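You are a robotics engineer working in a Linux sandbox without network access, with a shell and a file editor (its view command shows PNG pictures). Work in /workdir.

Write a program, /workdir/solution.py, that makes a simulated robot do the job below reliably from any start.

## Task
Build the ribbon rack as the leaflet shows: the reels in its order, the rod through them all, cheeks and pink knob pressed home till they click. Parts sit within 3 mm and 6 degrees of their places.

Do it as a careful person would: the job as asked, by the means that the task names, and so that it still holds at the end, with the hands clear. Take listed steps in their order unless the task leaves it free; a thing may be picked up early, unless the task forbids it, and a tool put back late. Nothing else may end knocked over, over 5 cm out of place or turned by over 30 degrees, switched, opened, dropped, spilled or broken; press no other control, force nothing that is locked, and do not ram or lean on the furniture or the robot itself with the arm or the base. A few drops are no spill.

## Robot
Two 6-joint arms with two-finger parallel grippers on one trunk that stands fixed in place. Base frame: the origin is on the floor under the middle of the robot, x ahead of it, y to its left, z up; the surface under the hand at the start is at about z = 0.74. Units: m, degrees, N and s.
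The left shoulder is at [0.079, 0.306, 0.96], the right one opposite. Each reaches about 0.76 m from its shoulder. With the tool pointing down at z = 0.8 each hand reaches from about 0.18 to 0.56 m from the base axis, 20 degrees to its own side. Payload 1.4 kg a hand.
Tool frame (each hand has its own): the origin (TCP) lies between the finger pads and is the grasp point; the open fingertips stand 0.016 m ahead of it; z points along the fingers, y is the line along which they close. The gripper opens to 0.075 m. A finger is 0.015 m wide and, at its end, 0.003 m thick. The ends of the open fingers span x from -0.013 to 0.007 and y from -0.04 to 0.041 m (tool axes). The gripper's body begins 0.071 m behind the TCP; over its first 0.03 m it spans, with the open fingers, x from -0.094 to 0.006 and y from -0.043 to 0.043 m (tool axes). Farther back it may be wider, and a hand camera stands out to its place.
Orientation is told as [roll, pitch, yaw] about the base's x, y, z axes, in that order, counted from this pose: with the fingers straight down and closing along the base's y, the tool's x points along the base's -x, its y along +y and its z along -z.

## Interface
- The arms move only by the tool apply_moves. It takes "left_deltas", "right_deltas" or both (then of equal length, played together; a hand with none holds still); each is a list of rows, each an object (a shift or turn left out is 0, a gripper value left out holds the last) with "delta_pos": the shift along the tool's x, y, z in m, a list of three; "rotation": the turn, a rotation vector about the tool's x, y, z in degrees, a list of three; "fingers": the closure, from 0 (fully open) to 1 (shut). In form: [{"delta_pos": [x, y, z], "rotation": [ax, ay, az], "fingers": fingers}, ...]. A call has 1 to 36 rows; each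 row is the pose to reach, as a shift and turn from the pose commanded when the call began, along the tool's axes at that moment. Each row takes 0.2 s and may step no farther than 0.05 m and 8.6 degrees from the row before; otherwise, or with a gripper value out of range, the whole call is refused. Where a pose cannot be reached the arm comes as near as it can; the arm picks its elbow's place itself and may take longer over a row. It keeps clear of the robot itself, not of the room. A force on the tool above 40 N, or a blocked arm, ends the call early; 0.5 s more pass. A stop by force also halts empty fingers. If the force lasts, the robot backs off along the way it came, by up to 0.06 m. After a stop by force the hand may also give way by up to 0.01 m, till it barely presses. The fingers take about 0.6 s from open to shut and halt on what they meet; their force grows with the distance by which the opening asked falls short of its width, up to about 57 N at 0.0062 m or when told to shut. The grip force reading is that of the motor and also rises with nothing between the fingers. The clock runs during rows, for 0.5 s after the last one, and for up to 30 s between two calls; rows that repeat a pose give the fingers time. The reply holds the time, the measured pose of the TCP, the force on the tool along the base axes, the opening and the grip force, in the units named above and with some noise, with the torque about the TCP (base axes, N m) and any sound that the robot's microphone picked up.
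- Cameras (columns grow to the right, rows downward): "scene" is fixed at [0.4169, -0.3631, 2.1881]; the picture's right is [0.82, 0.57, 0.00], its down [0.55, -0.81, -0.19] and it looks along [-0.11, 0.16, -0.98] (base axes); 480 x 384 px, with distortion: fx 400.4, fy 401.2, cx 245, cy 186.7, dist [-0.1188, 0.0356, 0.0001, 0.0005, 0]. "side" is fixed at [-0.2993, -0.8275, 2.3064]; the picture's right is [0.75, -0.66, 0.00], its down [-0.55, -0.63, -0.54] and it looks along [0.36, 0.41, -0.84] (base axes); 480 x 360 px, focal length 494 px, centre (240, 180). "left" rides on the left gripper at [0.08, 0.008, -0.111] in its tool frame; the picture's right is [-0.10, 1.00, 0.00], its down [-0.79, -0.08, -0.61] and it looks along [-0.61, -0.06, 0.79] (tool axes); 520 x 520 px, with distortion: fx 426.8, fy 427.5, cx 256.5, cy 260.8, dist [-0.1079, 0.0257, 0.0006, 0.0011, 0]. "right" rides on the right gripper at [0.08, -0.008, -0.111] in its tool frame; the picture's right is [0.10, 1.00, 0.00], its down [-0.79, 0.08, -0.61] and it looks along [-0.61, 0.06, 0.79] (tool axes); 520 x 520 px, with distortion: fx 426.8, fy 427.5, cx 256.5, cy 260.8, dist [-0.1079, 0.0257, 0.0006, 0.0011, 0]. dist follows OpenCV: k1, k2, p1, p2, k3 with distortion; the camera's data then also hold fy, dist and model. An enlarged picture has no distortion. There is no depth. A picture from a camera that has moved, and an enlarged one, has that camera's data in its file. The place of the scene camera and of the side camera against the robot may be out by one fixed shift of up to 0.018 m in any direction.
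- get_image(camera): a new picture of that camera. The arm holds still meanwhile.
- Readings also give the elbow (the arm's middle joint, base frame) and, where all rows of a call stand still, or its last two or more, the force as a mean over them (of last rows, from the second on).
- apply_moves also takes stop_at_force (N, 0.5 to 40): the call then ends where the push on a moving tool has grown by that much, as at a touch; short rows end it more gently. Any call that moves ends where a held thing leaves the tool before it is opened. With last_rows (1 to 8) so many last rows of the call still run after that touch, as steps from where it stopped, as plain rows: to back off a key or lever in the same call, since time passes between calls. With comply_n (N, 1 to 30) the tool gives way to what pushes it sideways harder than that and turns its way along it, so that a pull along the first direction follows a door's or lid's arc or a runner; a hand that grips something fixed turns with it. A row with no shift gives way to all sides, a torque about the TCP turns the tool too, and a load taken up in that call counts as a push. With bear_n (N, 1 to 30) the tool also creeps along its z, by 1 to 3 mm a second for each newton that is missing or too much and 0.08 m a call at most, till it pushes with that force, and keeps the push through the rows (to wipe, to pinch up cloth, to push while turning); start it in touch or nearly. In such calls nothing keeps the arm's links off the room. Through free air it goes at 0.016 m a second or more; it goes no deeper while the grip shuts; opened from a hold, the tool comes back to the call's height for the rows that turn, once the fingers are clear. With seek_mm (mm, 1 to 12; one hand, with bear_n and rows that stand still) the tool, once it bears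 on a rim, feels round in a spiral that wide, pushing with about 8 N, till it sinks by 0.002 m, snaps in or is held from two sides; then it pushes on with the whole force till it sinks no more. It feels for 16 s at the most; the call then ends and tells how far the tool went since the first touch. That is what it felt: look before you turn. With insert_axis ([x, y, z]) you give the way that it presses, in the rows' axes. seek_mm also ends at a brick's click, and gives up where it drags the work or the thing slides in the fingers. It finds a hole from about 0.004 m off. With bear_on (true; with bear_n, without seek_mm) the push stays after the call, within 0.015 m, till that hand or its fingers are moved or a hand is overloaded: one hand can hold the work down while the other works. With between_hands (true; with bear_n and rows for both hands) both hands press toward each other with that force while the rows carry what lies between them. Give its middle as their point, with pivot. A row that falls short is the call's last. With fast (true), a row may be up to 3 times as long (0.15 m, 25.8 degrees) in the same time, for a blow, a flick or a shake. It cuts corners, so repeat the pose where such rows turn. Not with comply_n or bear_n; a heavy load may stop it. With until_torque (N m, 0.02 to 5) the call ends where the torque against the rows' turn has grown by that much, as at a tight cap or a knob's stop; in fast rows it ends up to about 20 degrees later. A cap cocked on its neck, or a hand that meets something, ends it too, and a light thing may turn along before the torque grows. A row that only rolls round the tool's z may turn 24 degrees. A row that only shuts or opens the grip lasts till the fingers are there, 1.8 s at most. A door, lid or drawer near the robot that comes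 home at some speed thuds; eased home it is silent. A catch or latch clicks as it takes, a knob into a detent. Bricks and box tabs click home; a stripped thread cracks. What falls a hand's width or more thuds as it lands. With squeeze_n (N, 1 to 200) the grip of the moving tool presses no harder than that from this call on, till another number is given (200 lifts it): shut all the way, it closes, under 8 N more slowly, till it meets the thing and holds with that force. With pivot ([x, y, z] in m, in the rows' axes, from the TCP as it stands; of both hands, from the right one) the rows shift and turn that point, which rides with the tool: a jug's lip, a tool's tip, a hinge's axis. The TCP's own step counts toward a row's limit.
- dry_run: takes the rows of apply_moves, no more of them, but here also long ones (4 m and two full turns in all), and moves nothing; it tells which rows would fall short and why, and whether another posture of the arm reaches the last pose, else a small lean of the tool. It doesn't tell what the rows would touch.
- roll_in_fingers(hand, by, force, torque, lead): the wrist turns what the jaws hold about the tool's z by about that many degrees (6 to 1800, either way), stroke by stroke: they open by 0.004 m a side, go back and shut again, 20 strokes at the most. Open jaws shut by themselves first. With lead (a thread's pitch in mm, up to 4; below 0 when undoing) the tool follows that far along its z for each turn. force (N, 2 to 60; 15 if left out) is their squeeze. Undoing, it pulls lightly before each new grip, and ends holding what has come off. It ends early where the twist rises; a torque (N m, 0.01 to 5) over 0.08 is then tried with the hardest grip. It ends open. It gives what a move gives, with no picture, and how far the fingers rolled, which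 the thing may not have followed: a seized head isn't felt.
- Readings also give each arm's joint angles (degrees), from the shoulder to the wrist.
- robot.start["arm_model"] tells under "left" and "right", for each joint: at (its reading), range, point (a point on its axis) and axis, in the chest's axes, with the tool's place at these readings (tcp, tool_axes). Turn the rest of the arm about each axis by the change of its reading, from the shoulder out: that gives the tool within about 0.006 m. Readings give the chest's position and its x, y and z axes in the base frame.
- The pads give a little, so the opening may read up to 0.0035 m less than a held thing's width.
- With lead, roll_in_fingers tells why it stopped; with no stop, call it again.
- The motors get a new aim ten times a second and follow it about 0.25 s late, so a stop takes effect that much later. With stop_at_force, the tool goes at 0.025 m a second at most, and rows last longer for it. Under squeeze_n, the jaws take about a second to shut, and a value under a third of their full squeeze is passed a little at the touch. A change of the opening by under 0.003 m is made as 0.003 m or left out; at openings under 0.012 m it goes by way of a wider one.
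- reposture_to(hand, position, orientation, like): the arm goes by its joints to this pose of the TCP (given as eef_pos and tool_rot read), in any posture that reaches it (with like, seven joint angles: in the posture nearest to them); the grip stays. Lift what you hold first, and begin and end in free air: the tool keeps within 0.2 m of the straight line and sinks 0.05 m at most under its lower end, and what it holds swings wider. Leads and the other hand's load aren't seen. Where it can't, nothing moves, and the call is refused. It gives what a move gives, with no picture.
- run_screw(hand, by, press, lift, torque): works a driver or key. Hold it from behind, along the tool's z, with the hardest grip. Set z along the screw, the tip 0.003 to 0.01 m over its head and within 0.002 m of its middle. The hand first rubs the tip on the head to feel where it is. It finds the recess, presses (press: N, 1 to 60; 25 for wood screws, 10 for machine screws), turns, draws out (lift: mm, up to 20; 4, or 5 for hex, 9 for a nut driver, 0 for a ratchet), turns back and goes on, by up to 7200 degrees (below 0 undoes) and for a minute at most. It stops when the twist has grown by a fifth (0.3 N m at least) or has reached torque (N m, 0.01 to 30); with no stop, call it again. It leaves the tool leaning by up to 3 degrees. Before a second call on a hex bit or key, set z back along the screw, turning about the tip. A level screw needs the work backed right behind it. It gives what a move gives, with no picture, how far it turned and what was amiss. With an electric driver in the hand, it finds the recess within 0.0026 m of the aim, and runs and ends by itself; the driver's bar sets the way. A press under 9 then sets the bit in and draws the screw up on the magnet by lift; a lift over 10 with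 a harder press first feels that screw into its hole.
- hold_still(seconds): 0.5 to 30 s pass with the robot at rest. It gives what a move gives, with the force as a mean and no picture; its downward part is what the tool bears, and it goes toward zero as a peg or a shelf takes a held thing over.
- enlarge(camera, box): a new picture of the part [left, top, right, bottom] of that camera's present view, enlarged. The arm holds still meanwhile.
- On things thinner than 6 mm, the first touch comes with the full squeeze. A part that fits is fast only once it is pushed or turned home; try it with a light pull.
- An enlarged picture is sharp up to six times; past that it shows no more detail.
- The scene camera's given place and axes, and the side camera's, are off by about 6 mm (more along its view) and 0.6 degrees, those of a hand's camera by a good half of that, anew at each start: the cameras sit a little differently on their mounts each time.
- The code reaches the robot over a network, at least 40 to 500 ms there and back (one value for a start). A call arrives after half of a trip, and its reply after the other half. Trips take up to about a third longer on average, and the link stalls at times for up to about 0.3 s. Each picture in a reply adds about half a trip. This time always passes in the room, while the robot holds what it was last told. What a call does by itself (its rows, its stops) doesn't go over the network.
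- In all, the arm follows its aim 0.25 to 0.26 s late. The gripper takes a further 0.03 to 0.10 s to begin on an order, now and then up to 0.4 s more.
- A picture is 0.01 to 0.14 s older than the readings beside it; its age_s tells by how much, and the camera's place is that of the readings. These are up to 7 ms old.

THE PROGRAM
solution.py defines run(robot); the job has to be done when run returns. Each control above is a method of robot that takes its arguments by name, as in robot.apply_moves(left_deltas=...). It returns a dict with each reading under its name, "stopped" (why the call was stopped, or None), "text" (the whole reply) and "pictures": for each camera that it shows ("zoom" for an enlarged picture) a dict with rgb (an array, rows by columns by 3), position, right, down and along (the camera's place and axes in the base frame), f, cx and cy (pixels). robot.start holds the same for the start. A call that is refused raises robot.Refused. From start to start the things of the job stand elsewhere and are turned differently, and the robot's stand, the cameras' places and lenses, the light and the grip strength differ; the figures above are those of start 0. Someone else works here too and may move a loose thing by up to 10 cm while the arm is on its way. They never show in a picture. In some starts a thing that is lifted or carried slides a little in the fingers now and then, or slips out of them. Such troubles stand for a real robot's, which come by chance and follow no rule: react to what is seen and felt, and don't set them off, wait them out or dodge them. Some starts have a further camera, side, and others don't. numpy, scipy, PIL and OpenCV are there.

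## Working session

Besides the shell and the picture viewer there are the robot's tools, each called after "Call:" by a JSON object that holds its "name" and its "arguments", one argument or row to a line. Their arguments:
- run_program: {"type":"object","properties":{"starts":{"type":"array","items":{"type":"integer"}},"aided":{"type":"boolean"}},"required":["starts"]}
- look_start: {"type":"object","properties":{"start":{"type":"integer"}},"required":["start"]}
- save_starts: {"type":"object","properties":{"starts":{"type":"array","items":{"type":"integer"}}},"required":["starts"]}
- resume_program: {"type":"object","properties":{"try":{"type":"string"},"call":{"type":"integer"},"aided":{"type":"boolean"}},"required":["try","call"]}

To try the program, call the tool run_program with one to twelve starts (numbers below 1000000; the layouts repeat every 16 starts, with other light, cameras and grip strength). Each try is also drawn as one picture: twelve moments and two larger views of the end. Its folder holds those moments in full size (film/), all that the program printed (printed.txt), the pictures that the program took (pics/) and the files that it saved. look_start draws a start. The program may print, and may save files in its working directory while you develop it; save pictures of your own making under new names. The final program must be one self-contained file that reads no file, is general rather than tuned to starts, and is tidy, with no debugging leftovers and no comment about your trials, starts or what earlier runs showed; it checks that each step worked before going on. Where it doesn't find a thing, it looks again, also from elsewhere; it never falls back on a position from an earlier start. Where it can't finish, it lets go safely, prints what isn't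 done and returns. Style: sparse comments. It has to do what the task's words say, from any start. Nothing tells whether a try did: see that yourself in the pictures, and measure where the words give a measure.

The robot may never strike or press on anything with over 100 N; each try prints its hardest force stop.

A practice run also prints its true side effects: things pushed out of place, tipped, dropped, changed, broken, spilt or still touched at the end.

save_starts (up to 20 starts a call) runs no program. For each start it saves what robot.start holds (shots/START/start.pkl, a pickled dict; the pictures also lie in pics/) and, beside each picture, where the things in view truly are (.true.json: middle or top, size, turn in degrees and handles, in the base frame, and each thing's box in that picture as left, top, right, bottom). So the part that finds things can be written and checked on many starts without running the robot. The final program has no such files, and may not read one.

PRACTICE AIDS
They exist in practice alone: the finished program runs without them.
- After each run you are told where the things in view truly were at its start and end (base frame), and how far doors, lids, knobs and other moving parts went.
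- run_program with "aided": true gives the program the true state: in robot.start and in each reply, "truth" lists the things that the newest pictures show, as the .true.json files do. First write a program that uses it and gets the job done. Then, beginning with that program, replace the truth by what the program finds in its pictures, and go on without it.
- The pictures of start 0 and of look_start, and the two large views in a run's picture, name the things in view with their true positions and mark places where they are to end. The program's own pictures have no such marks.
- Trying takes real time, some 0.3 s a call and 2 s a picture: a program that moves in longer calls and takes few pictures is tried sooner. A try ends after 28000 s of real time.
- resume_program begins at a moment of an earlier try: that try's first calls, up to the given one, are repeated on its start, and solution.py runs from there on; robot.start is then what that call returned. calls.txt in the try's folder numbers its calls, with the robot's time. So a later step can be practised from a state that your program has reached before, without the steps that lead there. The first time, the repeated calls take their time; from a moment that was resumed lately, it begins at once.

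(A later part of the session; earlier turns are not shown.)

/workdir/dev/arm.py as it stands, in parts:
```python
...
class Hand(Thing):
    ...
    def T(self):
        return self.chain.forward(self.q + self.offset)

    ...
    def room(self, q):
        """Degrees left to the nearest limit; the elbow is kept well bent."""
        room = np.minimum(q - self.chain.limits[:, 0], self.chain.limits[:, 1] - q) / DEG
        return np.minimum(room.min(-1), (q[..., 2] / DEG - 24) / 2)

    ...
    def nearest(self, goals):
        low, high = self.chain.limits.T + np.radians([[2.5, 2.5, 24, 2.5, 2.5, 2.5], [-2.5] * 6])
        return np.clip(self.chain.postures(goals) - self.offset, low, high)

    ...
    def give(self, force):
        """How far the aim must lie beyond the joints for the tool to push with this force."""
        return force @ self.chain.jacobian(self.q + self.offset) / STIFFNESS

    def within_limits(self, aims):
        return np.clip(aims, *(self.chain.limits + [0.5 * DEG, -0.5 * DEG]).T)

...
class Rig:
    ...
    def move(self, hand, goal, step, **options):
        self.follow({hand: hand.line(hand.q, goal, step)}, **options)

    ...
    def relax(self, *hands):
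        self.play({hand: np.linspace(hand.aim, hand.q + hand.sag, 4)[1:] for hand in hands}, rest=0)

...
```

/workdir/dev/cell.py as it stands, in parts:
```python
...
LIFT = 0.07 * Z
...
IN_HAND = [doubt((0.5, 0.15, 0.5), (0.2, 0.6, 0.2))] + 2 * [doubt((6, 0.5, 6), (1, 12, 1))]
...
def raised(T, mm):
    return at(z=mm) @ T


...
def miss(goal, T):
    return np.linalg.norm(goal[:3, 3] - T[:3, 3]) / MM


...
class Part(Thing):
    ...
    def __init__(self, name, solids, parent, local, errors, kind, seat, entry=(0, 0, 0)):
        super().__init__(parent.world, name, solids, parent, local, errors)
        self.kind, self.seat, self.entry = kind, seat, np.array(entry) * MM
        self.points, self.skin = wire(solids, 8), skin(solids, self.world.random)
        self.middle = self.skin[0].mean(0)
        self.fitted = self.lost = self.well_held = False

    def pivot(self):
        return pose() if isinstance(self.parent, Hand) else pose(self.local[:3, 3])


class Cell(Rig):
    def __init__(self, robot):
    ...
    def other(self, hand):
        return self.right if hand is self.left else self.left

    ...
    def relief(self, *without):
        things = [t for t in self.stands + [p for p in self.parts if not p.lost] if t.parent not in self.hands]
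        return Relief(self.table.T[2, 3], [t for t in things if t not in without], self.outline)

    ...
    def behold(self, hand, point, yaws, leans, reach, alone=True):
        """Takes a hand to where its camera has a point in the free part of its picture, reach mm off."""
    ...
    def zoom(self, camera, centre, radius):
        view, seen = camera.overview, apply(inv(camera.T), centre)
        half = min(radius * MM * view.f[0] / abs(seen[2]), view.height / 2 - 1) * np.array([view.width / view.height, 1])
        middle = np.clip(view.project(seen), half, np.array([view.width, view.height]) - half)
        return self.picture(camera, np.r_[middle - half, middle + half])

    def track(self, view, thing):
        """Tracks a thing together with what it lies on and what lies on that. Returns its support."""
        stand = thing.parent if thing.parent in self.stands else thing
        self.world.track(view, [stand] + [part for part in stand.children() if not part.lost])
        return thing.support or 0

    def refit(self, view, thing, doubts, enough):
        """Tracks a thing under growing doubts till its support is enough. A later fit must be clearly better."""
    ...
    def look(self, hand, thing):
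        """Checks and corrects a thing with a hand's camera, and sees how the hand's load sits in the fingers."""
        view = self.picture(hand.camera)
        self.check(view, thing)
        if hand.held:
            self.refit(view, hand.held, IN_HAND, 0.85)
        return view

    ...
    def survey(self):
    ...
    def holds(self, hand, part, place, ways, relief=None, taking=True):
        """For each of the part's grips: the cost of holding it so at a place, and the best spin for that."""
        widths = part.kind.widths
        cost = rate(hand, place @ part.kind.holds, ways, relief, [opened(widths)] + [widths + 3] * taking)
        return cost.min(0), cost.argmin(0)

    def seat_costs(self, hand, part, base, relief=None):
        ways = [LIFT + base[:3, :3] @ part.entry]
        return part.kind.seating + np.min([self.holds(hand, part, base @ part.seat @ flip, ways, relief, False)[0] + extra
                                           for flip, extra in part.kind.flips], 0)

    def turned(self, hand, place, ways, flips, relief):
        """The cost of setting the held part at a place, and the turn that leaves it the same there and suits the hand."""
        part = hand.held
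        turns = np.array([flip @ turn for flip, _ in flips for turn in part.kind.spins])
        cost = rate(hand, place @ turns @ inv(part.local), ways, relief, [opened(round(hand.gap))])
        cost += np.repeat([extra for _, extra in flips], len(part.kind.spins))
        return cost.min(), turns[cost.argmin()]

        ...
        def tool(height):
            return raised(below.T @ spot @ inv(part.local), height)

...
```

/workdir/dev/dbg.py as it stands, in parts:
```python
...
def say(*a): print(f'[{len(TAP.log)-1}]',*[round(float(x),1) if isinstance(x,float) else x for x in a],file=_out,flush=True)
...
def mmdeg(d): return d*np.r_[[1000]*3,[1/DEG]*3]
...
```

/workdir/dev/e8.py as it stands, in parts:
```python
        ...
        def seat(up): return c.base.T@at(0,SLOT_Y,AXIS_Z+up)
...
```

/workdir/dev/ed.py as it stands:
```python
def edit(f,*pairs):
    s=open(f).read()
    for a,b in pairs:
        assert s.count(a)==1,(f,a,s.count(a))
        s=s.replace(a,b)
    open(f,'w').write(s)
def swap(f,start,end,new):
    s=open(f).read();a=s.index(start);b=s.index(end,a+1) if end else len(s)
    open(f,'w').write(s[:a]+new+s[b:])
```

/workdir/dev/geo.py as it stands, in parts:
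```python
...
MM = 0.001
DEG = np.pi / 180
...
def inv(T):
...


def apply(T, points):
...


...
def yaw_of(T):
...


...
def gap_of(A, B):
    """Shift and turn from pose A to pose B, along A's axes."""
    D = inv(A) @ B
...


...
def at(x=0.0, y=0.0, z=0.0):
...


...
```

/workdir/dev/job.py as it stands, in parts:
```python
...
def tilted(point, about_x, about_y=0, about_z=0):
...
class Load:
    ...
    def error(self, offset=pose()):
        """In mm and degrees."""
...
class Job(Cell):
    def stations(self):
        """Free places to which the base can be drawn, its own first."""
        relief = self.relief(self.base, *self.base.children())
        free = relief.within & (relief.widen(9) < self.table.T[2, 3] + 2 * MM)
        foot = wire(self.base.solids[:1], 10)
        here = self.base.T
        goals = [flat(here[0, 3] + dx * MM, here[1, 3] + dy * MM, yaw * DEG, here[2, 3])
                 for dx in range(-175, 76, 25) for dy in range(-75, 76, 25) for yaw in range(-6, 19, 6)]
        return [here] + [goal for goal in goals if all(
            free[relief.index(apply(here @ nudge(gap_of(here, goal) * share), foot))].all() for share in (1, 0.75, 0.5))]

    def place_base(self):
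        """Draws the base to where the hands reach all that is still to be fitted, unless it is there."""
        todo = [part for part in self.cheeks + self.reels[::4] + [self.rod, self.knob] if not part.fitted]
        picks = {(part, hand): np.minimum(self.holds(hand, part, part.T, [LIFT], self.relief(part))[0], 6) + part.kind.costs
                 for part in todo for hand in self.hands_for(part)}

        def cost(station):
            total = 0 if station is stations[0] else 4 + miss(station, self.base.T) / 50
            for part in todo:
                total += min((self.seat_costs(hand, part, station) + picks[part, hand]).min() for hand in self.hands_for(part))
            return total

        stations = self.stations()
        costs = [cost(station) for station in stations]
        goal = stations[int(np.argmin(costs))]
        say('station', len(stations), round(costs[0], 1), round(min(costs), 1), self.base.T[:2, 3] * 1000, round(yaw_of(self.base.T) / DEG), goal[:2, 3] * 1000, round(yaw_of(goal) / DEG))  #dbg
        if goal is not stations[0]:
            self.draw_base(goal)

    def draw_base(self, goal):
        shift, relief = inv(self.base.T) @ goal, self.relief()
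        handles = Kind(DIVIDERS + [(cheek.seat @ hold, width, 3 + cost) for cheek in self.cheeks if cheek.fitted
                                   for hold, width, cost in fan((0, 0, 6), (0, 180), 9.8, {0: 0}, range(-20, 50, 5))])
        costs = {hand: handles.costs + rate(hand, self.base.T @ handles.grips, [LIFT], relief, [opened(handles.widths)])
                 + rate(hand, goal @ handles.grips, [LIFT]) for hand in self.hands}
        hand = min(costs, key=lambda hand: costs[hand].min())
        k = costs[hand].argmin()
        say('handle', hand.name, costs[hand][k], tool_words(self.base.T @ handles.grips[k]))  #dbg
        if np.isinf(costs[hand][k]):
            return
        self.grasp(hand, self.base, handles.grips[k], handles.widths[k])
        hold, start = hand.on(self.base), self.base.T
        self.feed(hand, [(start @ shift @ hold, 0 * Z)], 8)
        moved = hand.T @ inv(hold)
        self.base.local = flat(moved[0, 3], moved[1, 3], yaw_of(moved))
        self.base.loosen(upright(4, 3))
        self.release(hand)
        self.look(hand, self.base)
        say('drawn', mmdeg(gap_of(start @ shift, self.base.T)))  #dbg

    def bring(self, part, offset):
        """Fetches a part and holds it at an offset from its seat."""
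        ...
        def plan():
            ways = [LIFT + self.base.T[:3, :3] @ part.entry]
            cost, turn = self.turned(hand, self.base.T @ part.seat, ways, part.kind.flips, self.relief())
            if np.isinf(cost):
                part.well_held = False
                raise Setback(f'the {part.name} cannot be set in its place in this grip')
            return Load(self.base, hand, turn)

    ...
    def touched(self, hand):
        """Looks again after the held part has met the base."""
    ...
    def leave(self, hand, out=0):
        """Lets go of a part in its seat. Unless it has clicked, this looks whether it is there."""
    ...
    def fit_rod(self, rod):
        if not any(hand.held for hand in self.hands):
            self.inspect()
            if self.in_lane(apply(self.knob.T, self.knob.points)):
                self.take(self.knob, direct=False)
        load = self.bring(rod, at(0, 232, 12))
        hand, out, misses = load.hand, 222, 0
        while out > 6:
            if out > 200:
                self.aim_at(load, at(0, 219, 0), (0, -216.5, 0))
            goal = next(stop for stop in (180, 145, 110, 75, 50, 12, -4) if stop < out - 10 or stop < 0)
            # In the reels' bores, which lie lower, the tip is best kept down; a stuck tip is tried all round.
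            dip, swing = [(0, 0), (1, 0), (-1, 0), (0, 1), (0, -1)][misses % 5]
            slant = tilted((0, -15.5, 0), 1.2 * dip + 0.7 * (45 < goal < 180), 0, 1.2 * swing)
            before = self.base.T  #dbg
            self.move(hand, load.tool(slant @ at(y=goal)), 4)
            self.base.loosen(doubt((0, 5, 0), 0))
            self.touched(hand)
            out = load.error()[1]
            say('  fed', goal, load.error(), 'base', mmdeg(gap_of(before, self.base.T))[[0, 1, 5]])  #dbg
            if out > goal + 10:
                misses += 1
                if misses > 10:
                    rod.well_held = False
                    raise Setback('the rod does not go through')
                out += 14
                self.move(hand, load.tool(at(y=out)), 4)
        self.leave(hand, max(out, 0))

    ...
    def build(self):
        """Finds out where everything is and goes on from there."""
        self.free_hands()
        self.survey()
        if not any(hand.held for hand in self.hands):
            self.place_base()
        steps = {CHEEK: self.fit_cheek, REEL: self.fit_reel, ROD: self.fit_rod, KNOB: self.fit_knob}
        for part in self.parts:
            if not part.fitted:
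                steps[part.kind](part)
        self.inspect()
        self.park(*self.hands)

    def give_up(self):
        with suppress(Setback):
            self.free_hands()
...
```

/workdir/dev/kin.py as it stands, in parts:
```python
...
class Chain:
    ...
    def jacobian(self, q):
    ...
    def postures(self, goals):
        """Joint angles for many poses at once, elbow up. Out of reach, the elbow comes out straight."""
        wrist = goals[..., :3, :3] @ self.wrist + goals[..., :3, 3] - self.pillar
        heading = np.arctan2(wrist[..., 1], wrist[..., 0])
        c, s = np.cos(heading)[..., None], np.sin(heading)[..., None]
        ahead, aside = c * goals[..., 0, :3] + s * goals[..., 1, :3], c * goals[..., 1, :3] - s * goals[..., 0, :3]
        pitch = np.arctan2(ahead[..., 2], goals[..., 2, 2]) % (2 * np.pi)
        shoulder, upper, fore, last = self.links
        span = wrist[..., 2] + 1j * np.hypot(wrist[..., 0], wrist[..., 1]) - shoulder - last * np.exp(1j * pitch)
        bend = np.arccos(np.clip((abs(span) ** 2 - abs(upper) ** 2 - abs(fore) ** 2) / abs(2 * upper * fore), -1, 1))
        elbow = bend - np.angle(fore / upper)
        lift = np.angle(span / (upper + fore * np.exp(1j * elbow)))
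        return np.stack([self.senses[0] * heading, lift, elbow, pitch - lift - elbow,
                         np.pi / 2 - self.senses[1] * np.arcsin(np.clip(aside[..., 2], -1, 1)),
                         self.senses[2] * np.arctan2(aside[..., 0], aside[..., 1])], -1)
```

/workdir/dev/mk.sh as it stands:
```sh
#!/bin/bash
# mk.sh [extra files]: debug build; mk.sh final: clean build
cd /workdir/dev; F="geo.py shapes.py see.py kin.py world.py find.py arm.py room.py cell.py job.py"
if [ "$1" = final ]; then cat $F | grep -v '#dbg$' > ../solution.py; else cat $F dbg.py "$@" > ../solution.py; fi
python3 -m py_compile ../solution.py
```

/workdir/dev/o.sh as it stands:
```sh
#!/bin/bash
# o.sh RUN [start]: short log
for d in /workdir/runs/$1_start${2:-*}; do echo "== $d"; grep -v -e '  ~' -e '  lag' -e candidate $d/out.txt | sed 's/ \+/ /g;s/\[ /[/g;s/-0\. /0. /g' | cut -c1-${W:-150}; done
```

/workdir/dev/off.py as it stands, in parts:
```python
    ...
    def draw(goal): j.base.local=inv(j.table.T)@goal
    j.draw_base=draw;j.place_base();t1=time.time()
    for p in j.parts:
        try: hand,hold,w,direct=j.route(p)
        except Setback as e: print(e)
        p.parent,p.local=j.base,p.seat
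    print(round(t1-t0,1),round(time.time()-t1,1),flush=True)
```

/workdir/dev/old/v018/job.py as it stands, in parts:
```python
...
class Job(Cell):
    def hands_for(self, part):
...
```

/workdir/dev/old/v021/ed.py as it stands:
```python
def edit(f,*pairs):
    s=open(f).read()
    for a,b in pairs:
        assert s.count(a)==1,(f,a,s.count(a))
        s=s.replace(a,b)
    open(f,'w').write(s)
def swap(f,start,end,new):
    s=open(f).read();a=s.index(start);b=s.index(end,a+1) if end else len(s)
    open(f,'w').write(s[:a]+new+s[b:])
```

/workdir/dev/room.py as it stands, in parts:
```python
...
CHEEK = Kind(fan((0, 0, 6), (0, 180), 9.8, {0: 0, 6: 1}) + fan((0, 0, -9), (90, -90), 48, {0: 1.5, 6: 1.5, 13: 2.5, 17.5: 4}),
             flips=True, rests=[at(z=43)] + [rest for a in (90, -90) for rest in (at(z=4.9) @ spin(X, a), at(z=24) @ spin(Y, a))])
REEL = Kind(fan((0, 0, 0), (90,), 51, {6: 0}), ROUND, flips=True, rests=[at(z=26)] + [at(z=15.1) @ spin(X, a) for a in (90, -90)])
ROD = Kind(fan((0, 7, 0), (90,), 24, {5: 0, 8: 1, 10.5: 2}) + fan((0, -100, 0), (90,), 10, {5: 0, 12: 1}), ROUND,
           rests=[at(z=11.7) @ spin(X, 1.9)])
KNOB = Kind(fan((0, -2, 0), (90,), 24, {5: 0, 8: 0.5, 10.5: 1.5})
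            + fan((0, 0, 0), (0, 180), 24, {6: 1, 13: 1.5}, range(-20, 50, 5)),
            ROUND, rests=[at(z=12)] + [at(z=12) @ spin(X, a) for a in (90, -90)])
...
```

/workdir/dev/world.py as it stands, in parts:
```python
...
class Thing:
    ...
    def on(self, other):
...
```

```bash
cd /workdir/dev; cat > /tmp/p.py <<'E'
from ed import *
edit('kin.py',("        elbow = bend - np.angle(fore / upper)\n","        elbow = np.maximum(bend - np.angle(fore / upper), 24 * DEG)\n"),
("Out of reach, the elbow comes out straight.","Out of reach, the arm is nearly stretched and falls short."))
edit('arm.py',("(q[..., 2] / DEG - 24) / 2)","(q[..., 2] / DEG - 32) / 2)"),
("self.chain.limits.T + np.radians([[2.5, 2.5, 24, 2.5, 2.5, 2.5], [-2.5] * 6])","self.chain.limits.T + [[2.5 * DEG], [-2.5 * DEG]]"),
("    def within_limits(",'''    def rise(self):
        """By how many mm the free tool rises for each newton of a push along x, y and z."""
        return self.give(np.eye(3)) @ self.chain.jacobian(self.q + self.offset)[2] / MM

    def within_limits('''))
edit('cell.py',("""        self.fitted = self.lost = self.well_held = False
""","""        self.fitted = self.lost = self.well_held = False

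    def ways(self, base):
        \"\"\"Where the hand must be able to go from the seat. A cheek is tilted outward on its way in.\"\"\"
        outward = [0.03 * np.sign(self.seat[1, 3]) * base[:3, 1]] * (self.kind is CHEEK)
        return [LIFT + base[:3, :3] @ self.entry] + outward
"""),
("""        ways = [LIFT + base[:3, :3] @ part.entry]
        return part.kind.seating + np.min([self.holds(hand, part, base @ part.seat @ flip, ways, relief, False)[0] + extra
""","""        return part.kind.seating + np.min([self.holds(hand, part, base @ part.seat @ flip, part.ways(base), relief, False)[0] + extra
"""))
edit('job.py',("""            ways = [LIFT + self.base.T[:3, :3] @ part.entry]
            cost, turn = self.turned(hand, self.base.T @ part.seat, ways, part.kind.flips, self.relief())
""","""            cost, turn = self.turned(hand, self.base.T @ part.seat, part.ways(self.base.T), part.kind.flips, self.relief())
"""))
E
PYTHONPATH=. python3 /tmp/p.py && ./mk.sh; export OMP_NUM_THREADS=1; (python3 off.py 0 1 2 3 4 5 6 7 > /tmp/a.txt &  python3 off.py 8 9 10 11 12 13 14 15 > /tmp/b.txt; wait); cat /tmp/a.txt /tmp/b.txt | grep -v -e 'reel.*right.*True' | sed 's/\[0\] //;s/ \+/ /g;s/route //;s/slope //' | cut -c1-90
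```

```text
== start 0
station 169 16.4 16.4 [ 454. -146.] 0 [ 454. -146.] 0
right cheek 7.4 7.4 right yaw 78 lean 35 0 48.0 True
left cheek 0.7 0.7 left yaw -12 lean 30 0 9.8 True
rod 4.3 4.3 left yaw -102 lean 25 -10 24 True
knob inf 12.8 left yaw -12 lean 15 0 24 False
5.0 6.5
== start 1
station 136 inf 18.7 [439. 73.] -20 [364. 48.] 18
right cheek 0.2 0.2 left yaw -10 lean 20 0 9.8 True
left cheek 0.0 0.0 left yaw -10 lean 15 0 9.8 True
rod inf 14.4 left yaw 80 lean -0 0 24 False
knob inf 13.9 left yaw -10 lean 10 0 24 False
4.1 8.3
== start 2
station 117 31.2 28.0 [564. 40.] -4 [439. 15.] 0
right cheek 1.0 1.0 left yaw 6 lean 35 0 9.8 True
left cheek 0.2 0.2 left yaw 6 lean 25 0 9.8 True
rod 5.6 5.6 left yaw -84 lean 25 -10 24 True
knob inf 21.2 left yaw 6 lean 15 0 24 False
2.8 5.7
== start 3
station 136 inf 17.8 [509. 20.] -22 [384. -5.] 0
right cheek 0.6 0.6 left yaw 7 lean 30 0 9.8 True
left cheek 0.1 0.1 left yaw 7 lean 20 0 9.8 True
rod 4.1 4.1 left yaw -83 lean 25 -10 24 True
knob inf 13.6 left yaw 7 lean 15 0 24 False
3.1 4.6
== start 4
station 188 11.4 11.4 [385. 3.] -4 [385. 3.] -4
right cheek 0.3 0.3 left yaw 17 lean 25 0 9.8 True
left cheek 0.0 0.0 left yaw 17 lean 15 0 9.8 True
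rod 6.0 6.0 left yaw -73 lean 25 -10 24 True
knob inf 13.2 left yaw 17 lean 15 0 24 False
3.7 5.2
== start 5
station 131 13.2 13.2 [470. -57.] -1 [470. -57.] -1
right cheek 7.0 7.0 left yaw -79 lean 45 0 48.0 True
left cheek 0.1 0.1 left yaw 11 lean 20 0 9.8 True
rod 2.4 2.4 left yaw -79 lean 30 0 24 True
knob inf 13.2 left yaw 11 lean 15 0 24 False
2.9 5.6
== start 6
station 134 19.1 19.1 [473. 3.] 11 [473. 3.] 11
right cheek 4.3 4.3 left yaw -94 lean 40 0 48.0 True
left cheek 0.0 0.0 left yaw -4 lean 15 0 9.8 True
rod inf 13.8 left yaw 86 lean -0 0 24 False
knob inf 13.3 left yaw -4 lean 15 0 24 False
4.4 12.5
== start 7
station 119 20.5 20.5 [ 518. -138.] 6 [ 518. -138.] 6
right cheek 13.0 4.7 left yaw 5 lean 20 0 9.8 False
left cheek 1.9 1.9 left yaw 5 lean 40 0 9.8 True
rod 2.0 2.0 left yaw -85 lean 30 0 24 True
knob inf 13.4 left yaw 5 lean 15 0 24 False
3.1 8.4
== start 8
station 72 14.7 14.7 [484. -51.] -2 [484. -51.] -2
right cheek 12.3 5.0 left yaw 6 lean 20 0 9.8 False
left cheek 0.2 0.2 left yaw 6 lean 20 0 9.8 True
rod 1.2 1.2 left yaw -84 lean 25 0 24 True
knob inf 12.9 left yaw 6 lean 15 0 24 False
3.5 9.9
== start 9
station 92 15.4 15.4 [ 421. -127.] -12 [ 421. -127.] -12
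right cheek 6.9 6.9 right yaw 88 lean 45 0 48.0 True
left cheek 0.2 0.2 left yaw -2 lean 25 0 9.8 True
rod 1.5 1.5 left yaw -92 lean 30 0 24 True
knob inf 13.2 left yaw -2 lean 15 0 24 False
3.4 5.5
== start 10
station 118 24.8 21.4 [514. -39.] -14 [389. -14.] 0
right cheek 1.0 1.0 left yaw -4 lean 35 0 9.8 True
left cheek 0.1 0.1 left yaw -4 lean 20 0 9.8 True
rod inf 13.2 left yaw -94 lean 0 0 24 False
knob inf 13.8 left yaw -4 lean 15 0 24 False
3.0 9.2
== start 11
station 97 14.9 14.4 [514. 24.] 2 [389. -1.] 0
right cheek 0.6 0.6 left yaw 18 lean 30 0 9.8 True
left cheek 0.0 0.0 left yaw 18 lean 15 0 9.8 True
rod 1.4 1.4 left yaw -72 lean 25 0 24 True
knob inf 13.6 left yaw 18 lean 15 0 24 False
5.1 4.7
== start 12
station 93 16.6 16.6 [420. 16.] -6 [420. 16.] -6
right cheek 0.4 0.4 left yaw -5 lean 25 0 9.8 True
left cheek 0.0 0.0 left yaw -5 lean 15 0 9.8 True
rod inf 16.2 left yaw 85 lean -0 0 24 False
knob inf 12.8 left yaw -5 lean 15 0 24 False
2.4 10.4
== start 13
station 150 15.9 15.9 [418. 56.] 3 [418. 56.] 3
right cheek 0.2 0.2 left yaw 13 lean 25 0 9.8 True
left cheek 0.0 0.0 left yaw 13 lean 15 0 9.8 True
rod inf 15.9 left yaw 103 lean -0 0 24 False
knob inf 12.9 left yaw 13 lean 10 0 24 False
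3.3 9.8
== start 14
station 141 15.3 15.3 [470. 22.] 6 [470. 22.] 6
right cheek 2.2 2.2 left yaw 8 lean 45 0 9.8 True
left cheek 0.0 0.0 left yaw 8 lean 15 0 9.8 True
rod 4.7 4.7 left yaw -82 lean 25 -10 24 True
knob inf 13.0 left yaw 8 lean 15 0 24 False
3.8 5.9
== start 15
station 104 22.4 20.4 [490. -62.] -18 [390. -37.] -6
right cheek 1.1 1.1 left yaw -11 lean 35 0 9.8 True
left cheek 0.1 0.1 left yaw -11 lean 20 0 9.8 True
rod inf 14.1 left yaw -101 lean 15 0 10 False
knob inf 13.2 left yaw -11 lean 10 0 24 False
4.1 12.3
```

```bash
cd /workdir/dev; cat > /tmp/p.py <<'E'
from ed import *
swap('job.py',"    def place_base(self):","    def draw_base(",'''    def place_base(self, *stages):
        """Draws the base to where the hands best reach the parts of the first stage, and if it can be, of the next."""
        stations = self.stations()

        def costs(parts):
            total = np.zeros(len(stations))
            for part in parts:
                picks = {hand: np.minimum(self.holds(hand, part, part.T, [LIFT], self.relief(part))[0], 12) + part.kind.costs
                         for hand in self.hands_for(part)}
                total += [min((self.seat_costs(hand, part, station) + pick).min() for hand, pick in picks.items())
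                          for station in stations]
            return total

        now, later = (costs([part for part in parts if not part.fitted]) for parts in (stages + ([],))[:2])
        drawing = np.array([0] + [3 + miss(station, self.base.T) / 70 for station in stations[1:]])
        best = np.argmin(drawing + now + np.minimum(later, later.min() + 3))
        say('station', len(stations), now[0], later[0], '->', now[best], later[best], later.min(), self.base.T[:2, 3] * 1000, round(yaw_of(self.base.T) / DEG), stations[best][:2, 3] * 1000, round(yaw_of(stations[best]) / DEG))  #dbg
        if best:
            self.draw_base(stations[best])

''')
edit('job.py',("for yaw in range(-6, 19, 6)]","for yaw in (-30, -20, -10, -5, 0, 6, 12, 18)]"),
("""        if not any(hand.held for hand in self.hands):
            self.place_base()
        steps = {CHEEK: self.fit_cheek, REEL: self.fit_reel, ROD: self.fit_rod, KNOB: self.fit_knob}
        for part in self.parts:
            if not part.fitted:
                steps[part.kind](part)
""","""        steps = {CHEEK: self.fit_cheek, REEL: self.fit_reel, ROD: self.fit_rod, KNOB: self.fit_knob}
        stages = self.cheeks, self.parts[2:]
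        for k, parts in enumerate(stages):
            if not all(part.fitted for part in parts) and not any(hand.held for hand in self.hands):
                self.place_base(*stages[k:])
            for part in parts:
                if not part.fitted:
                    steps[part.kind](part)
"""))
edit('off.py',("j.draw_base=draw;j.place_base();t1=time.time()\n    for p in j.parts:\n","j.draw_base=draw;j.place_base(j.cheeks,j.parts[2:]);t1=time.time()\n    for p in j.parts:\n        if p is j.reels[0]: j.place_base(j.parts[2:])\n"),
("p.parent,p.local=j.base,p.seat","p.parent,p.local,p.fitted=j.base,p.seat,True"))
E
PYTHONPATH=. python3 /tmp/p.py && ./mk.sh; export OMP_NUM_THREADS=1; (python3 off.py 0 1 2 3 4 5 6 7 > /tmp/a.txt &  python3 off.py 8 9 10 11 12 13 14 15 > /tmp/b.txt; wait); cat /tmp/a.txt /tmp/b.txt | grep -v -e 'reel.*right.*True' -e knob -e 'left cheek' | sed 's/\[0\] //;s/ \+/ /g;s/route //;s/slope //' | cut -c1-90
```

```text
== start 0
station 242 4.3 21.1 -> 4.3 21.1 16.8 [ 454. -146.] 0 [ 454. -146.] 0
right cheek 7.4 7.4 right yaw 78 lean 35 0 48.0 True
station 242 21.1 0.0 -> 17.1 0.0 0.0 [ 454. -146.] 0 [ 454. -146.] 12
rod 4.7 4.7 left yaw -102 lean 25 -10 24 True
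13.2 18.7
== start 1
station 198 0.0 inf -> 0.0 inf 25.0 [439. 73.] -20 [439. 73.] -20
right cheek 0.0 0.0 left yaw -10 lean 15 0 9.8 True
station 198 inf 0.0 -> 25.2 0.0 0.0 [439. 73.] -20 [364. 23.] 18
rod inf 13.6 left yaw 80 lean -0 0 24 False
12.1 24.5
== start 2
station 164 3.7 63.1 -> 1.8 33.3 33.3 [564. 40.] -4 [439. 15.] 6
right cheek 1.6 1.6 left yaw 6 lean 40 0 9.8 True
station 90 33.3 0.0 -> 33.3 0.0 0.0 [439. 15.] 6 [439. 15.] 6
rod 4.7 4.7 left yaw -84 lean 25 -10 24 True
9.1 12.4
== start 3
station 191 1.0 inf -> 1.0 inf 18.3 [509. 20.] -22 [509. 20.] -22
right cheek 0.7 0.7 left yaw 7 lean 30 0 9.8 True
station 191 inf 0.0 -> 18.7 0.0 0.0 [509. 20.] -22 [434. -5.] 18
rod 4.0 4.0 left yaw -83 lean 25 -10 24 True
9.8 17.0
== start 4
station 276 0.3 17.6 -> 0.3 17.6 15.7 [385. 3.] -4 [385. 3.] -4
right cheek 0.3 0.3 left yaw 17 lean 25 0 9.8 True
station 276 17.6 0.0 -> 17.6 0.0 0.0 [385. 3.] -4 [385. 3.] -4
rod 6.0 6.0 left yaw -73 lean 25 -10 24 True
15.1 17.7
== start 5
station 200 5.4 15.0 -> 0.8 12.9 12.8 [470. -57.] -1 [370. -32.] -5
right cheek 0.8 0.8 left yaw 11 lean 30 0 9.8 True
station 137 12.9 0.0 -> 12.9 0.0 0.0 [370. -32.] -5 [370. -32.] -5
rod 1.5 1.5 left yaw -79 lean 25 0 24 True
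10.4 14.1
== start 6
station 187 4.3 29.9 -> 0.3 24.6 24.5 [473. 3.] 11 [348. 3.] 6
right cheek 0.3 0.3 left yaw -4 lean 25 0 9.8 True
station 125 24.6 0.0 -> 24.6 0.0 0.0 [348. 3.] 6 [348. 3.] 6
rod inf 14.5 left yaw 86 lean -0 0 24 False
10.0 19.4
== start 7
station 168 13.9 20.8 -> 1.9 inf 17.0 [ 518. -138.] 6 [ 418. -113.] -30
right cheek 1.6 1.6 left yaw 5 lean 40 0 9.8 True
station 143 inf 0.0 -> 17.3 0.0 0.0 [ 418. -113.] -30 [ 443. -113.] 18
rod 1.2 1.2 left yaw -85 lean 25 0 24 True
8.5 13.3
== start 8
station 107 6.5 17.1 -> 1.3 14.4 14.3 [484. -51.] -2 [384. -26.] 0
right cheek 1.3 1.3 left yaw 6 lean 35 0 9.8 True
station 42 14.4 0.0 -> 14.4 0.0 0.0 [384. -26.] 0 [384. -26.] 0
rod 1.2 1.2 left yaw -84 lean 25 0 24 True
7.3 11.4
== start 9
station 137 5.3 19.9 -> 1.2 inf 13.7 [ 421. -127.] -12 [ 396. -102.] -30
right cheek 1.1 1.1 left yaw -2 lean 35 0 9.8 True
station 125 inf 0.0 -> 13.8 0.0 0.0 [ 396. -102.] -30 [ 446. -102.] 18
rod 1.2 1.2 left yaw -92 lean 25 0 24 True
7.7 14.0
== start 10
station 174 3.5 39.0 -> 3.5 39.0 25.5 [514. -39.] -14 [514. -39.] -14
right cheek 3.0 3.0 left yaw -4 lean 45 0 9.8 True
station 174 39.0 0.0 -> 25.8 0.0 0.0 [514. -39.] -14 [439. -64.] 18
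rod inf 13.5 left yaw -94 lean 0 0 24 False
8.6 21.4
== start 11
station 147 2.9 24.9 -> 0.3 14.1 14.0 [514. 24.] 2 [364. -1.] 0
right cheek 0.3 0.3 left yaw 18 lean 25 0 9.8 True
station 43 14.1 0.0 -> 14.1 0.0 0.0 [364. -1.] 0 [364. -1.] 0
rod 1.5 1.5 left yaw -72 lean 25 0 24 True
8.0 11.2
== start 12
station 128 0.4 30.2 -> 0.4 30.2 24.7 [420. 16.] -6 [420. 16.] -6
right cheek 0.4 0.4 left yaw -5 lean 25 0 9.8 True
station 128 30.2 0.0 -> 24.7 0.0 0.0 [420. 16.] -6 [370. -9.] 18
rod inf 14.5 left yaw -95 lean 10 0 10 False
9.1 18.0
== start 13
station 213 0.2 30.9 -> 0.2 30.9 24.8 [418. 56.] 3 [418. 56.] 3
right cheek 0.2 0.2 left yaw 13 lean 25 0 9.8 True
station 213 30.9 0.0 -> 24.8 0.0 0.0 [418. 56.] 3 [343. 6.] 6
rod inf 14.0 left yaw 103 lean -0 0 24 False
10.9 22.8
== start 14
station 206 2.2 23.5 -> 2.2 23.5 15.5 [470. 22.] 6 [470. 22.] 6
right cheek 2.2 2.2 left yaw 8 lean 45 0 9.8 True
station 206 23.5 0.0 -> 15.5 0.0 0.0 [470. 22.] 6 [395. -28.] 18
rod 4.1 4.1 left yaw -82 lean 25 -10 24 True
10.9 13.4
== start 15
station 153 3.1 34.1 -> 3.1 34.1 25.0 [490. -62.] -18 [490. -62.] -18
right cheek 2.6 2.6 left yaw -11 lean 45 0 9.8 True
station 153 34.1 0.0 -> 25.2 0.0 0.0 [490. -62.] -18 [440. -62.] 18
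rod inf 13.6 left yaw -101 lean 15 0 10 False
5.6 19.0
```

```bash
cd /workdir/dev; cat > e10.py <<'E'
def _trial(self,cheek,n):
    out = np.sign(cheek.seat[1, 3])
    load = self.bring(cheek, at(0,out*5,52))
    hand, watcher = load.hand, self.other(load.hand)
    rise = hand.rise() @ self.base.T[:3, :3]
    side, dip = -np.sign(rise[0]), max(0, -2.5 * out * rise[1])
    say('rise',rise,side,dip)
    def corner(x, y, z, pitch=12, roll=6):
        return at(side * x, out * y, 12 + z) @ tilted((13 * side, out * 4.9, -43), -out * roll, side * pitch)
    self.move(hand, load.tool(corner(-8, 5, 40)), 8)
    yaws = yaw_of(self.base.T) / DEG - watcher.sign * np.array([75, 60, 45])
    self.track(self.behold(watcher, cheek.T[:3, 3] - 0.05 * Z, yaws, (40, 30, 50), 430, alone=False), self.base)
    for attempt in range(n):
        self.move(hand, load.tool(corner(-8, 5, 14)), 6)
        self.look(hand, self.base)
        if attempt==0:
            view = self.zoom(watcher.camera, cheek.T[:3, 3] - 0.025 * Z, 70)
            self.track(view, self.base)
            self.refit(view, cheek, IN_HAND, 0.85)
        h=load.error(corner(-8, 5, 14));b=self.base.T
        def lead(stages):
            self.lead(load,[(o,np.array(f)*[side,out,1]) for o,f in stages],1.5)
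            c=apply(inv(cheek.seat)@cheek.on(self.base)@inv(load.turn),np.array([13*side,out*4.9,-43])*MM)/MM
            return (c-[13*side,out*4.9,-31])*[side,out,1]
        f1=lead([(corner(-8, 5, 4), (0, 0, 0)), (corner(-8, 5, -2.5), (0, 0, 0)),(corner(-8, -3, -3.5-dip), (0, -2.5, 0))])
        f2=lead([(corner(-5, 0, -6), (1, 0, -0.5)),(corner(2, 2, -8, 12, 4), (3.5, 0.7, -1))])
        f3=lead([(corner(1, 1, -9, 6, 2), (2, 0.5, -4)), (corner(0, 0, -12, 0, 0), (0, 0, -3.5))])
        if cheek.fitted:
            say('T snap',h[:3],f1,f2,f3);return self.leave(hand)
        self.relax(hand)
        self.touched(hand)
        e=load.error()
        say('T','IN ' if e[2]<7 else 'out',h[:3],f1,f2,f3,e,'base',mmdeg(gap_of(b,self.base.T))[[0,1,5]])
        if e[2]>7: cv2.imwrite(f'miss_{len(TAP.log):03d}.jpg',self.zoom(watcher.camera, cheek.T[:3, 3] - 0.035 * Z, 40).rgb[...,::-1])
        self.move(hand, raised(hand.T, 40 - load.error()[2]), 5, rest=0)
def _run(robot):
    j=Job(robot)
    for k in range(2):
        try: j.survey();j.place_base(j.cheeks,j.parts[2:]);break
        except Setback as e: say(e)
    for c in j.cheeks:
        _trial(j,c,6)
        if not c.fitted: break
E
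./mk.sh e10.py
```

```text
(no output)
```

Call:
{"name": "run_program", "arguments": {
  "starts": [0,1,5,14]
}}

```text
start 0: the program ran to its end; ended at 183 s after 82 calls; force stops 0; side effects: rb cheek1 is still touched; picture: runs/023_start0/film.png
truly, at the start (base frame, m): ribbon rack base middle [0.454, -0.146, 0.759], turned -90.0 degrees; red ribbon reel middle [0.467, -0.541, 0.775], turned -3.0 degrees; yellow ribbon reel middle [0.349, -0.5, 0.775], turned -3.0 degrees; green ribbon reel middle [0.474, -0.391, 0.775], turned -2.0 degrees; blue ribbon reel middle [0.353, -0.42, 0.775], turned -2.0 degrees; purple ribbon reel middle [0.471, -0.466, 0.775], turned -3.0 degrees; rack rod middle [0.328, 0.223, 0.774], turned -12.0 degrees; rack cheek middle [0.485, 0.237, 0.782], turned -102.0 degrees; rack cheek middle [0.464, 0.139, 0.782], turned -102.0 degrees; end knob middle [0.392, 0.144, 0.764], turned -12.0 degrees; ribbon rack reel parts board middle [0.411, -0.463, 0.754], turned -93.0 degrees; ribbon rack frame parts board middle [0.416, 0.201, 0.756], turned -102.0 degrees; leaflet middle [0.696, -0.125, 0.873], turned -88.0 degrees
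truly, at the end (base frame, m): ribbon rack base middle [0.454, -0.146, 0.759], turned -90.0 degrees; red ribbon reel middle [0.467, -0.541, 0.775], turned -3.0 degrees; yellow ribbon reel middle [0.349, -0.5, 0.775], turned -3.0 degrees; green ribbon reel middle [0.474, -0.391, 0.775], turned -2.0 degrees; blue ribbon reel middle [0.353, -0.42, 0.775], turned -2.0 degrees; purple ribbon reel middle [0.471, -0.466, 0.775], turned -3.0 degrees; rack rod middle [0.328, 0.223, 0.774], turned -12.0 degrees; rack cheek middle [0.485, 0.237, 0.782], turned -102.0 degrees; rack cheek middle [0.462, -0.238, 0.816], turned -92.0 degrees; end knob middle [0.391, 0.144, 0.764], turned -12.0 degrees; ribbon rack reel parts board middle [0.411, -0.463, 0.754], turned -93.0 degrees; leaflet middle [0.696, -0.125, 0.873], turned -88.0 degrees; ribbon rack frame parts board middle [0.416, 0.201, 0.756], turned -102.0 degrees

start 1: the program ran to its end; ended at 184 s after 70 calls; force stops 0; side effects: rb cheek1 is still touched; picture: runs/023_start1/film.png
truly, at the start (base frame, m): ribbon rack base middle [0.439, 0.073, 0.759], turned -110.0 degrees; red ribbon reel middle [0.49, -0.326, 0.775], turned -1.0 degrees; yellow ribbon reel middle [0.371, -0.289, 0.775], turned -1.0 degrees; green ribbon reel middle [0.493, -0.176, 0.775], turned 0.0 degrees; blue ribbon reel middle [0.372, -0.209, 0.775], turned -1.0 degrees; purple ribbon reel middle [0.491, -0.251, 0.775], turned -1.0 degrees; rack rod middle [0.319, 0.402, 0.774], turned -10.0 degrees; rack cheek middle [0.476, 0.42, 0.782], turned -100.0 degrees; rack cheek middle [0.458, 0.322, 0.782], turned -100.0 degrees; end knob middle [0.386, 0.325, 0.764], turned -10.0 degrees; ribbon rack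 frame parts board middle [0.408, 0.382, 0.756], turned -100.0 degrees; ribbon rack reel parts board middle [0.431, -0.25, 0.754], turned -91.0 degrees
truly, at the end (base frame, m): ribbon rack base middle [0.431, 0.075, 0.759], turned -114.0 degrees; red ribbon reel middle [0.49, -0.326, 0.775], turned -1.0 degrees; yellow ribbon reel middle [0.371, -0.289, 0.775], turned -1.0 degrees; green ribbon reel middle [0.493, -0.176, 0.775], turned 0.0 degrees; blue ribbon reel middle [0.372, -0.209, 0.775], turned -1.0 degrees; purple ribbon reel middle [0.491, -0.251, 0.775], turned -1.0 degrees; rack rod middle [0.319, 0.402, 0.774], turned -10.0 degrees; rack cheek middle [0.476, 0.42, 0.782], turned -100.0 degrees; rack cheek middle [0.393, -0.005, 0.817], turned -113.0 degrees; end knob middle [0.385, 0.325, 0.764], turned -10.0 degrees; ribbon rack reel parts board middle [0.431, -0.25, 0.754], turned -91.0 degrees; leaflet middle [0.767, 0.11, 0.873], turned -83.0 degrees; ribbon rack frame parts board middle [0.408, 0.382, 0.756], turned -100.0 degrees

start 5: the program ran to its end; ended at 95 s after 39 calls; force stops 0; side effects: rb cheek1 is still touched; picture: runs/023_start5/film.png
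truly, at the start (base frame, m): ribbon rack base middle [0.47, -0.057, 0.759], turned -91.0 degrees; red ribbon reel middle [0.451, -0.435, 0.775], turned -8.0 degrees; yellow ribbon reel middle [0.337, -0.383, 0.775], turned -8.0 degrees; green ribbon reel middle [0.472, -0.286, 0.775], turned -7.0 degrees; blue ribbon reel middle [0.348, -0.304, 0.775], turned -8.0 degrees; purple ribbon reel middle [0.462, -0.36, 0.775], turned -8.0 degrees; rack rod middle [0.342, 0.27, 0.774], turned 11.0 degrees; rack cheek middle [0.482, 0.344, 0.782], turned -79.0 degrees; rack cheek middle [0.501, 0.246, 0.782], turned -79.0 degrees; end knob middle [0.432, 0.223, 0.764], turned 11.0 degrees; ribbon rack reel parts board middle [0.402, -0.352, 0.754], turned -98.0 degrees; ribbon rack frame parts board middle [0.432, 0.284, 0.756], turned -79.0 degrees; leaflet middle [0.748, -0.047, 0.873], turned -85.0 degrees
truly, at the end (base frame, m): ribbon rack base middle [0.355, -0.007, 0.759], turned -91.0 degrees; red ribbon reel middle [0.451, -0.435, 0.775], turned -8.0 degrees; yellow ribbon reel middle [0.337, -0.383, 0.775], turned -8.0 degrees; green ribbon reel middle [0.472, -0.286, 0.775], turned -7.0 degrees; blue ribbon reel middle [0.348, -0.304, 0.775], turned -8.0 degrees; purple ribbon reel middle [0.462, -0.36, 0.775], turned -8.0 degrees; rack rod middle [0.342, 0.27, 0.774], turned 11.0 degrees; rack cheek middle [0.482, 0.344, 0.782], turned -79.0 degrees; rack cheek middle [0.348, -0.099, 0.789], turned -91.0 degrees; end knob middle [0.432, 0.223, 0.764], turned 11.0 degrees; ribbon rack reel parts board middle [0.402, -0.352, 0.754], turned -98.0 degrees; leaflet middle [0.748, -0.047, 0.873], turned -85.0 degrees; ribbon rack frame parts board middle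 [0.432, 0.284, 0.756], turned -79.0 degrees

start 14: the program ran to its end; ended at 197 s after 81 calls; force stops 0; side effects: rb cheek1 is still touched; picture: runs/023_start14/film.png
truly, at the start (base frame, m): ribbon rack base middle [0.47, 0.022, 0.759], turned -84.0 degrees; red ribbon reel middle [0.484, -0.377, 0.775], turned 5.0 degrees; yellow ribbon reel middle [0.361, -0.352, 0.775], turned 5.0 degrees; green ribbon reel middle [0.471, -0.227, 0.775], turned 6.0 degrees; blue ribbon reel middle [0.354, -0.273, 0.775], turned 5.0 degrees; purple ribbon reel middle [0.478, -0.302, 0.775], turned 5.0 degrees; rack rod middle [0.352, 0.316, 0.774], turned 8.0 degrees; rack cheek middle [0.495, 0.384, 0.782], turned -82.0 degrees; rack cheek middle [0.509, 0.285, 0.782], turned -82.0 degrees; end knob middle [0.439, 0.265, 0.764], turned 8.0 degrees; ribbon rack frame parts board middle [0.443, 0.326, 0.756], turned -82.0 degrees; ribbon rack reel parts board middle [0.418, -0.307, 0.754], turned -85.0 degrees
truly, at the end (base frame, m): ribbon rack base middle [0.351, -0.001, 0.759], turned -92.0 degrees; red ribbon reel middle [0.484, -0.377, 0.775], turned 5.0 degrees; yellow ribbon reel middle [0.361, -0.352, 0.775], turned 5.0 degrees; green ribbon reel middle [0.471, -0.227, 0.775], turned 6.0 degrees; blue ribbon reel middle [0.354, -0.273, 0.775], turned 5.0 degrees; purple ribbon reel middle [0.478, -0.302, 0.775], turned 5.0 degrees; rack rod middle [0.352, 0.316, 0.774], turned 8.0 degrees; rack cheek middle [0.495, 0.384, 0.782], turned -82.0 degrees; rack cheek middle [0.349, -0.089, 0.816], turned -92.0 degrees; end knob middle [0.439, 0.265, 0.764], turned 8.0 degrees; ribbon rack reel parts board middle [0.418,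 -0.307, 0.754], turned -85.0 degrees; leaflet middle [0.774, 0.014, 0.873], turned -101.0 degrees; ribbon rack frame parts board middle [0.443, 0.326, 0.756], turned -82.0 degrees
```

```bash
cd /workdir/dev; W=190 ./o.sh 023 | grep -v -e reach -e station -e handle -e drawn
```

```text
== /workdir/runs/023_start0
[9] route right cheek 7.5 7.5 right yaw 78 lean 35 slope -0 48.0 True
[21] grasped right cheek 47.0 [-1.4 0.7 0.1 -0.2 0. 0. ]
[24] rise [1.4 1. 2.9] -1.0 2.4
[35] T out [-1.7 -2.4 -0.6] [-7.6 -2.2 -0.9] [-4.1 2.6 -0.3] [-3.5 0.5 -1.5] [6.5 -3.2 12.7 0.8 -1.2 -0.7] base [0.6 0.1 0. ]
[44] T out [-0.1 1.4 -1.4] [-7.9 -2.4 -0.8] [-5.7 2.2 0.5] [-3.9 0.6 -1. ] [6.9 -4. 12.6 0.5 -0.7 -1. ] base [-0.2 0. 0. ]
[53] T out [-0.9 1.1 -1.6] [-8. -1.8 -0.7] [-5.2 2.5 0.3] [-4.2 0.1 -1.2] [6.8 -4. 12.7 0.5 -1.6 -0.7] base [0.2 0.1 0. ]
[62] T out [-1.9 1.4 -1.6] [-6.8 -2.5 -0.6] [-5.5 1.6 0.3] [-4.1 -0.9 -1.2] [6.9 -2.4 12.7 0.4 -1.2 -0.6] base [0.2 0. 0. ]
[71] T out [-1. 2.1 -1.9] [-8.3 -3.5 -1. ] [-5.4 1.4 0.1] [-4.3 -0.2 -1.5] [6.6 -2.2 12.7 1.2 -2. -0.3] base [1.9 0. 0. ]
[80] T out [-0.9 0.1 -2.5] [-7.2 -2.6 -0.7] [-5.6 1.4 0.6] [-4.6 -1.1 -1.5] [7.2 -1.7 12.6 1.4 -1.7 -0.5] base [1.8 0.1 0. ]
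== /workdir/runs/023_start1
[9] route right cheek 0.0 0.0 left yaw -11 lean 15 slope 0 9.8 True
[15] grasped right cheek 9.6 [-0.6 0.2 -0.2 0. -0.1 -0.2]
[18] rise [1.7 -0.7 3.3] -1.0 0
[29] T IN [-0.8 -1.2 0.1] [-10.3 -5.9 1.1] [4.4 4.4 -5.3] [5.4 -1.9 -12.4] [0.6 0.6 1.5 -0.5 0.8 0.7] base [-0.8 -0.3 -0.8]
[37] T IN [-1.6 0.4 -1. ] [-9.6 -5.4 -1.1] [3.2 3.5 -5.9] [4.5 -2.2 -12.2] [0.4 0.2 1.5 -0.2 0.6 0.5] base [-0.7 0. -0.6]
[45] T IN [-1.3 0.9 -1.6] [-7.2 -5.1 -1.2] [3.8 3.8 -5.6] [5.4 -1.9 -12.2] [0.5 0.5 1.5 -0.6 0.7 0.5] base [-1.3 -0.2 -0.8]
[53] T IN [-1.8 1.4 -1.6] [-8.6 -5.2 -0.9] [3. 3.8 -5.5] [4.6 -2. -11.7] [0.1 0.3 1.7 -0.3 0.4 0.5] base [-1. -0.2 -0.6]
[61] T IN [-2.3 1.3 -1.3] [-10.2 -5.6 -0.9] [2.6 3.1 -5.8] [4.5 -2.2 -11.7] [0.2 0.2 1.7 -0.2 0.6 0.5] base [-0.9 0.1 -0.6]
[69] T IN [-1.2 2. -1.8] [-8.8 -5.5 -1.1] [3.1 3.6 -5.5] [5.3 -2. -12. ] [0.2 0.3 1.6 -0.3 0.6 0.6] base [-1.6 -0.1 -0.7]
== /workdir/runs/023_start14
[15] grasped base 2.7 [-0.4 -0.4 -1.4 -0.1 0. -0.2]
[20] route right cheek 0.3 0.3 left yaw 8 lean 25 slope 0 9.8 True
[26] grasped right cheek 9.5 [0. -0.3 -1.4 0. 0.1 0.2]
[29] rise [1.5 -1.6 4. ] -1.0 0
[40] T IN [-0.8 -0.5 0. ] [-11.3 -4. 0.2] [6.1 3.6 -6.5] [3.3 -2.2 -13.2] [0.3 0.2 1.7 0. 0.4 0.3] base [-0.9 0. -0.5]
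[48] T IN [0. 0.2 -1.1] [-12.7 -4. 0.4] [5.1 3.5 -6.2] [2.3 -2.4 -12.8] [0.2 0.1 1.8 0.1 0.4 0.2] base [-0.4 0.2 -0.4]
[56] T IN [-1.7 0.9 -0.9] [-10.8 -3.7 0.7] [5. 3.7 -5.7] [2.5 -2.1 -12.6] [0.3 0. 1.7 0.2 0.3 0.5] base [-0.7 0.1 -0.6]
[64] T IN [0.8 1. -1.3] [-13.2 -3.7 -0.3] [5.7 3.3 -6.8] [2.7 -1.9 -13.8] [0.2 0. 1.7 0.1 0.1 0.3] base [-0.5 0.1 -0.5]
[72] T IN [-0.4 3.6 -1.9] [-12.3 -3.6 0.7] [4.9 3.5 -5.9] [1.8 -2. -12.5] [0.6 0. 2.5 0.3 0.5 0.4] base [-0.6 0.1 -0.5]
[80] T IN [2.7 0.4 0.9] [-13.3 -3.8 0.4] [4.3 3.2 -6.5] [1.3 -2.5 -12.9] [0.7 0. 2.1 0.2 0.6 0.4] base [-0.7 0.5 -0.5]
== /workdir/runs/023_start5
[15] grasped base 2.8 [0.1 0.1 -0.3 0.4 -0.1 0. ]
[20] route right cheek 0.4 0.4 left yaw 11 lean 25 slope 0 9.8 True
[27] grasped right cheek 9.4 [-1.2 0. -0.5 0.1 0. -0.1]
[30] rise [1.5 -1.7 3.9] -1.0 0
[39] Traceback (most recent call last):
 File "solution.py", line 1603, in lead
 self.feed(load.hand, [(load.tool(offset), self.base.T[:3, :3] @ push) for offset, push in stages], step)
 File "solution.py", line 956, in feed
 self.play({hand: hand.aims(path[1:]) + hand.give(np.array(forces[1:]))}, **options)
 File "solution.py", line 912, in play
 self.send({hand: hand.within_limits(aims[first:first + 36]) for hand, aims in rows.items()}, fingers)
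 File "solution.py", line 926, in send
```

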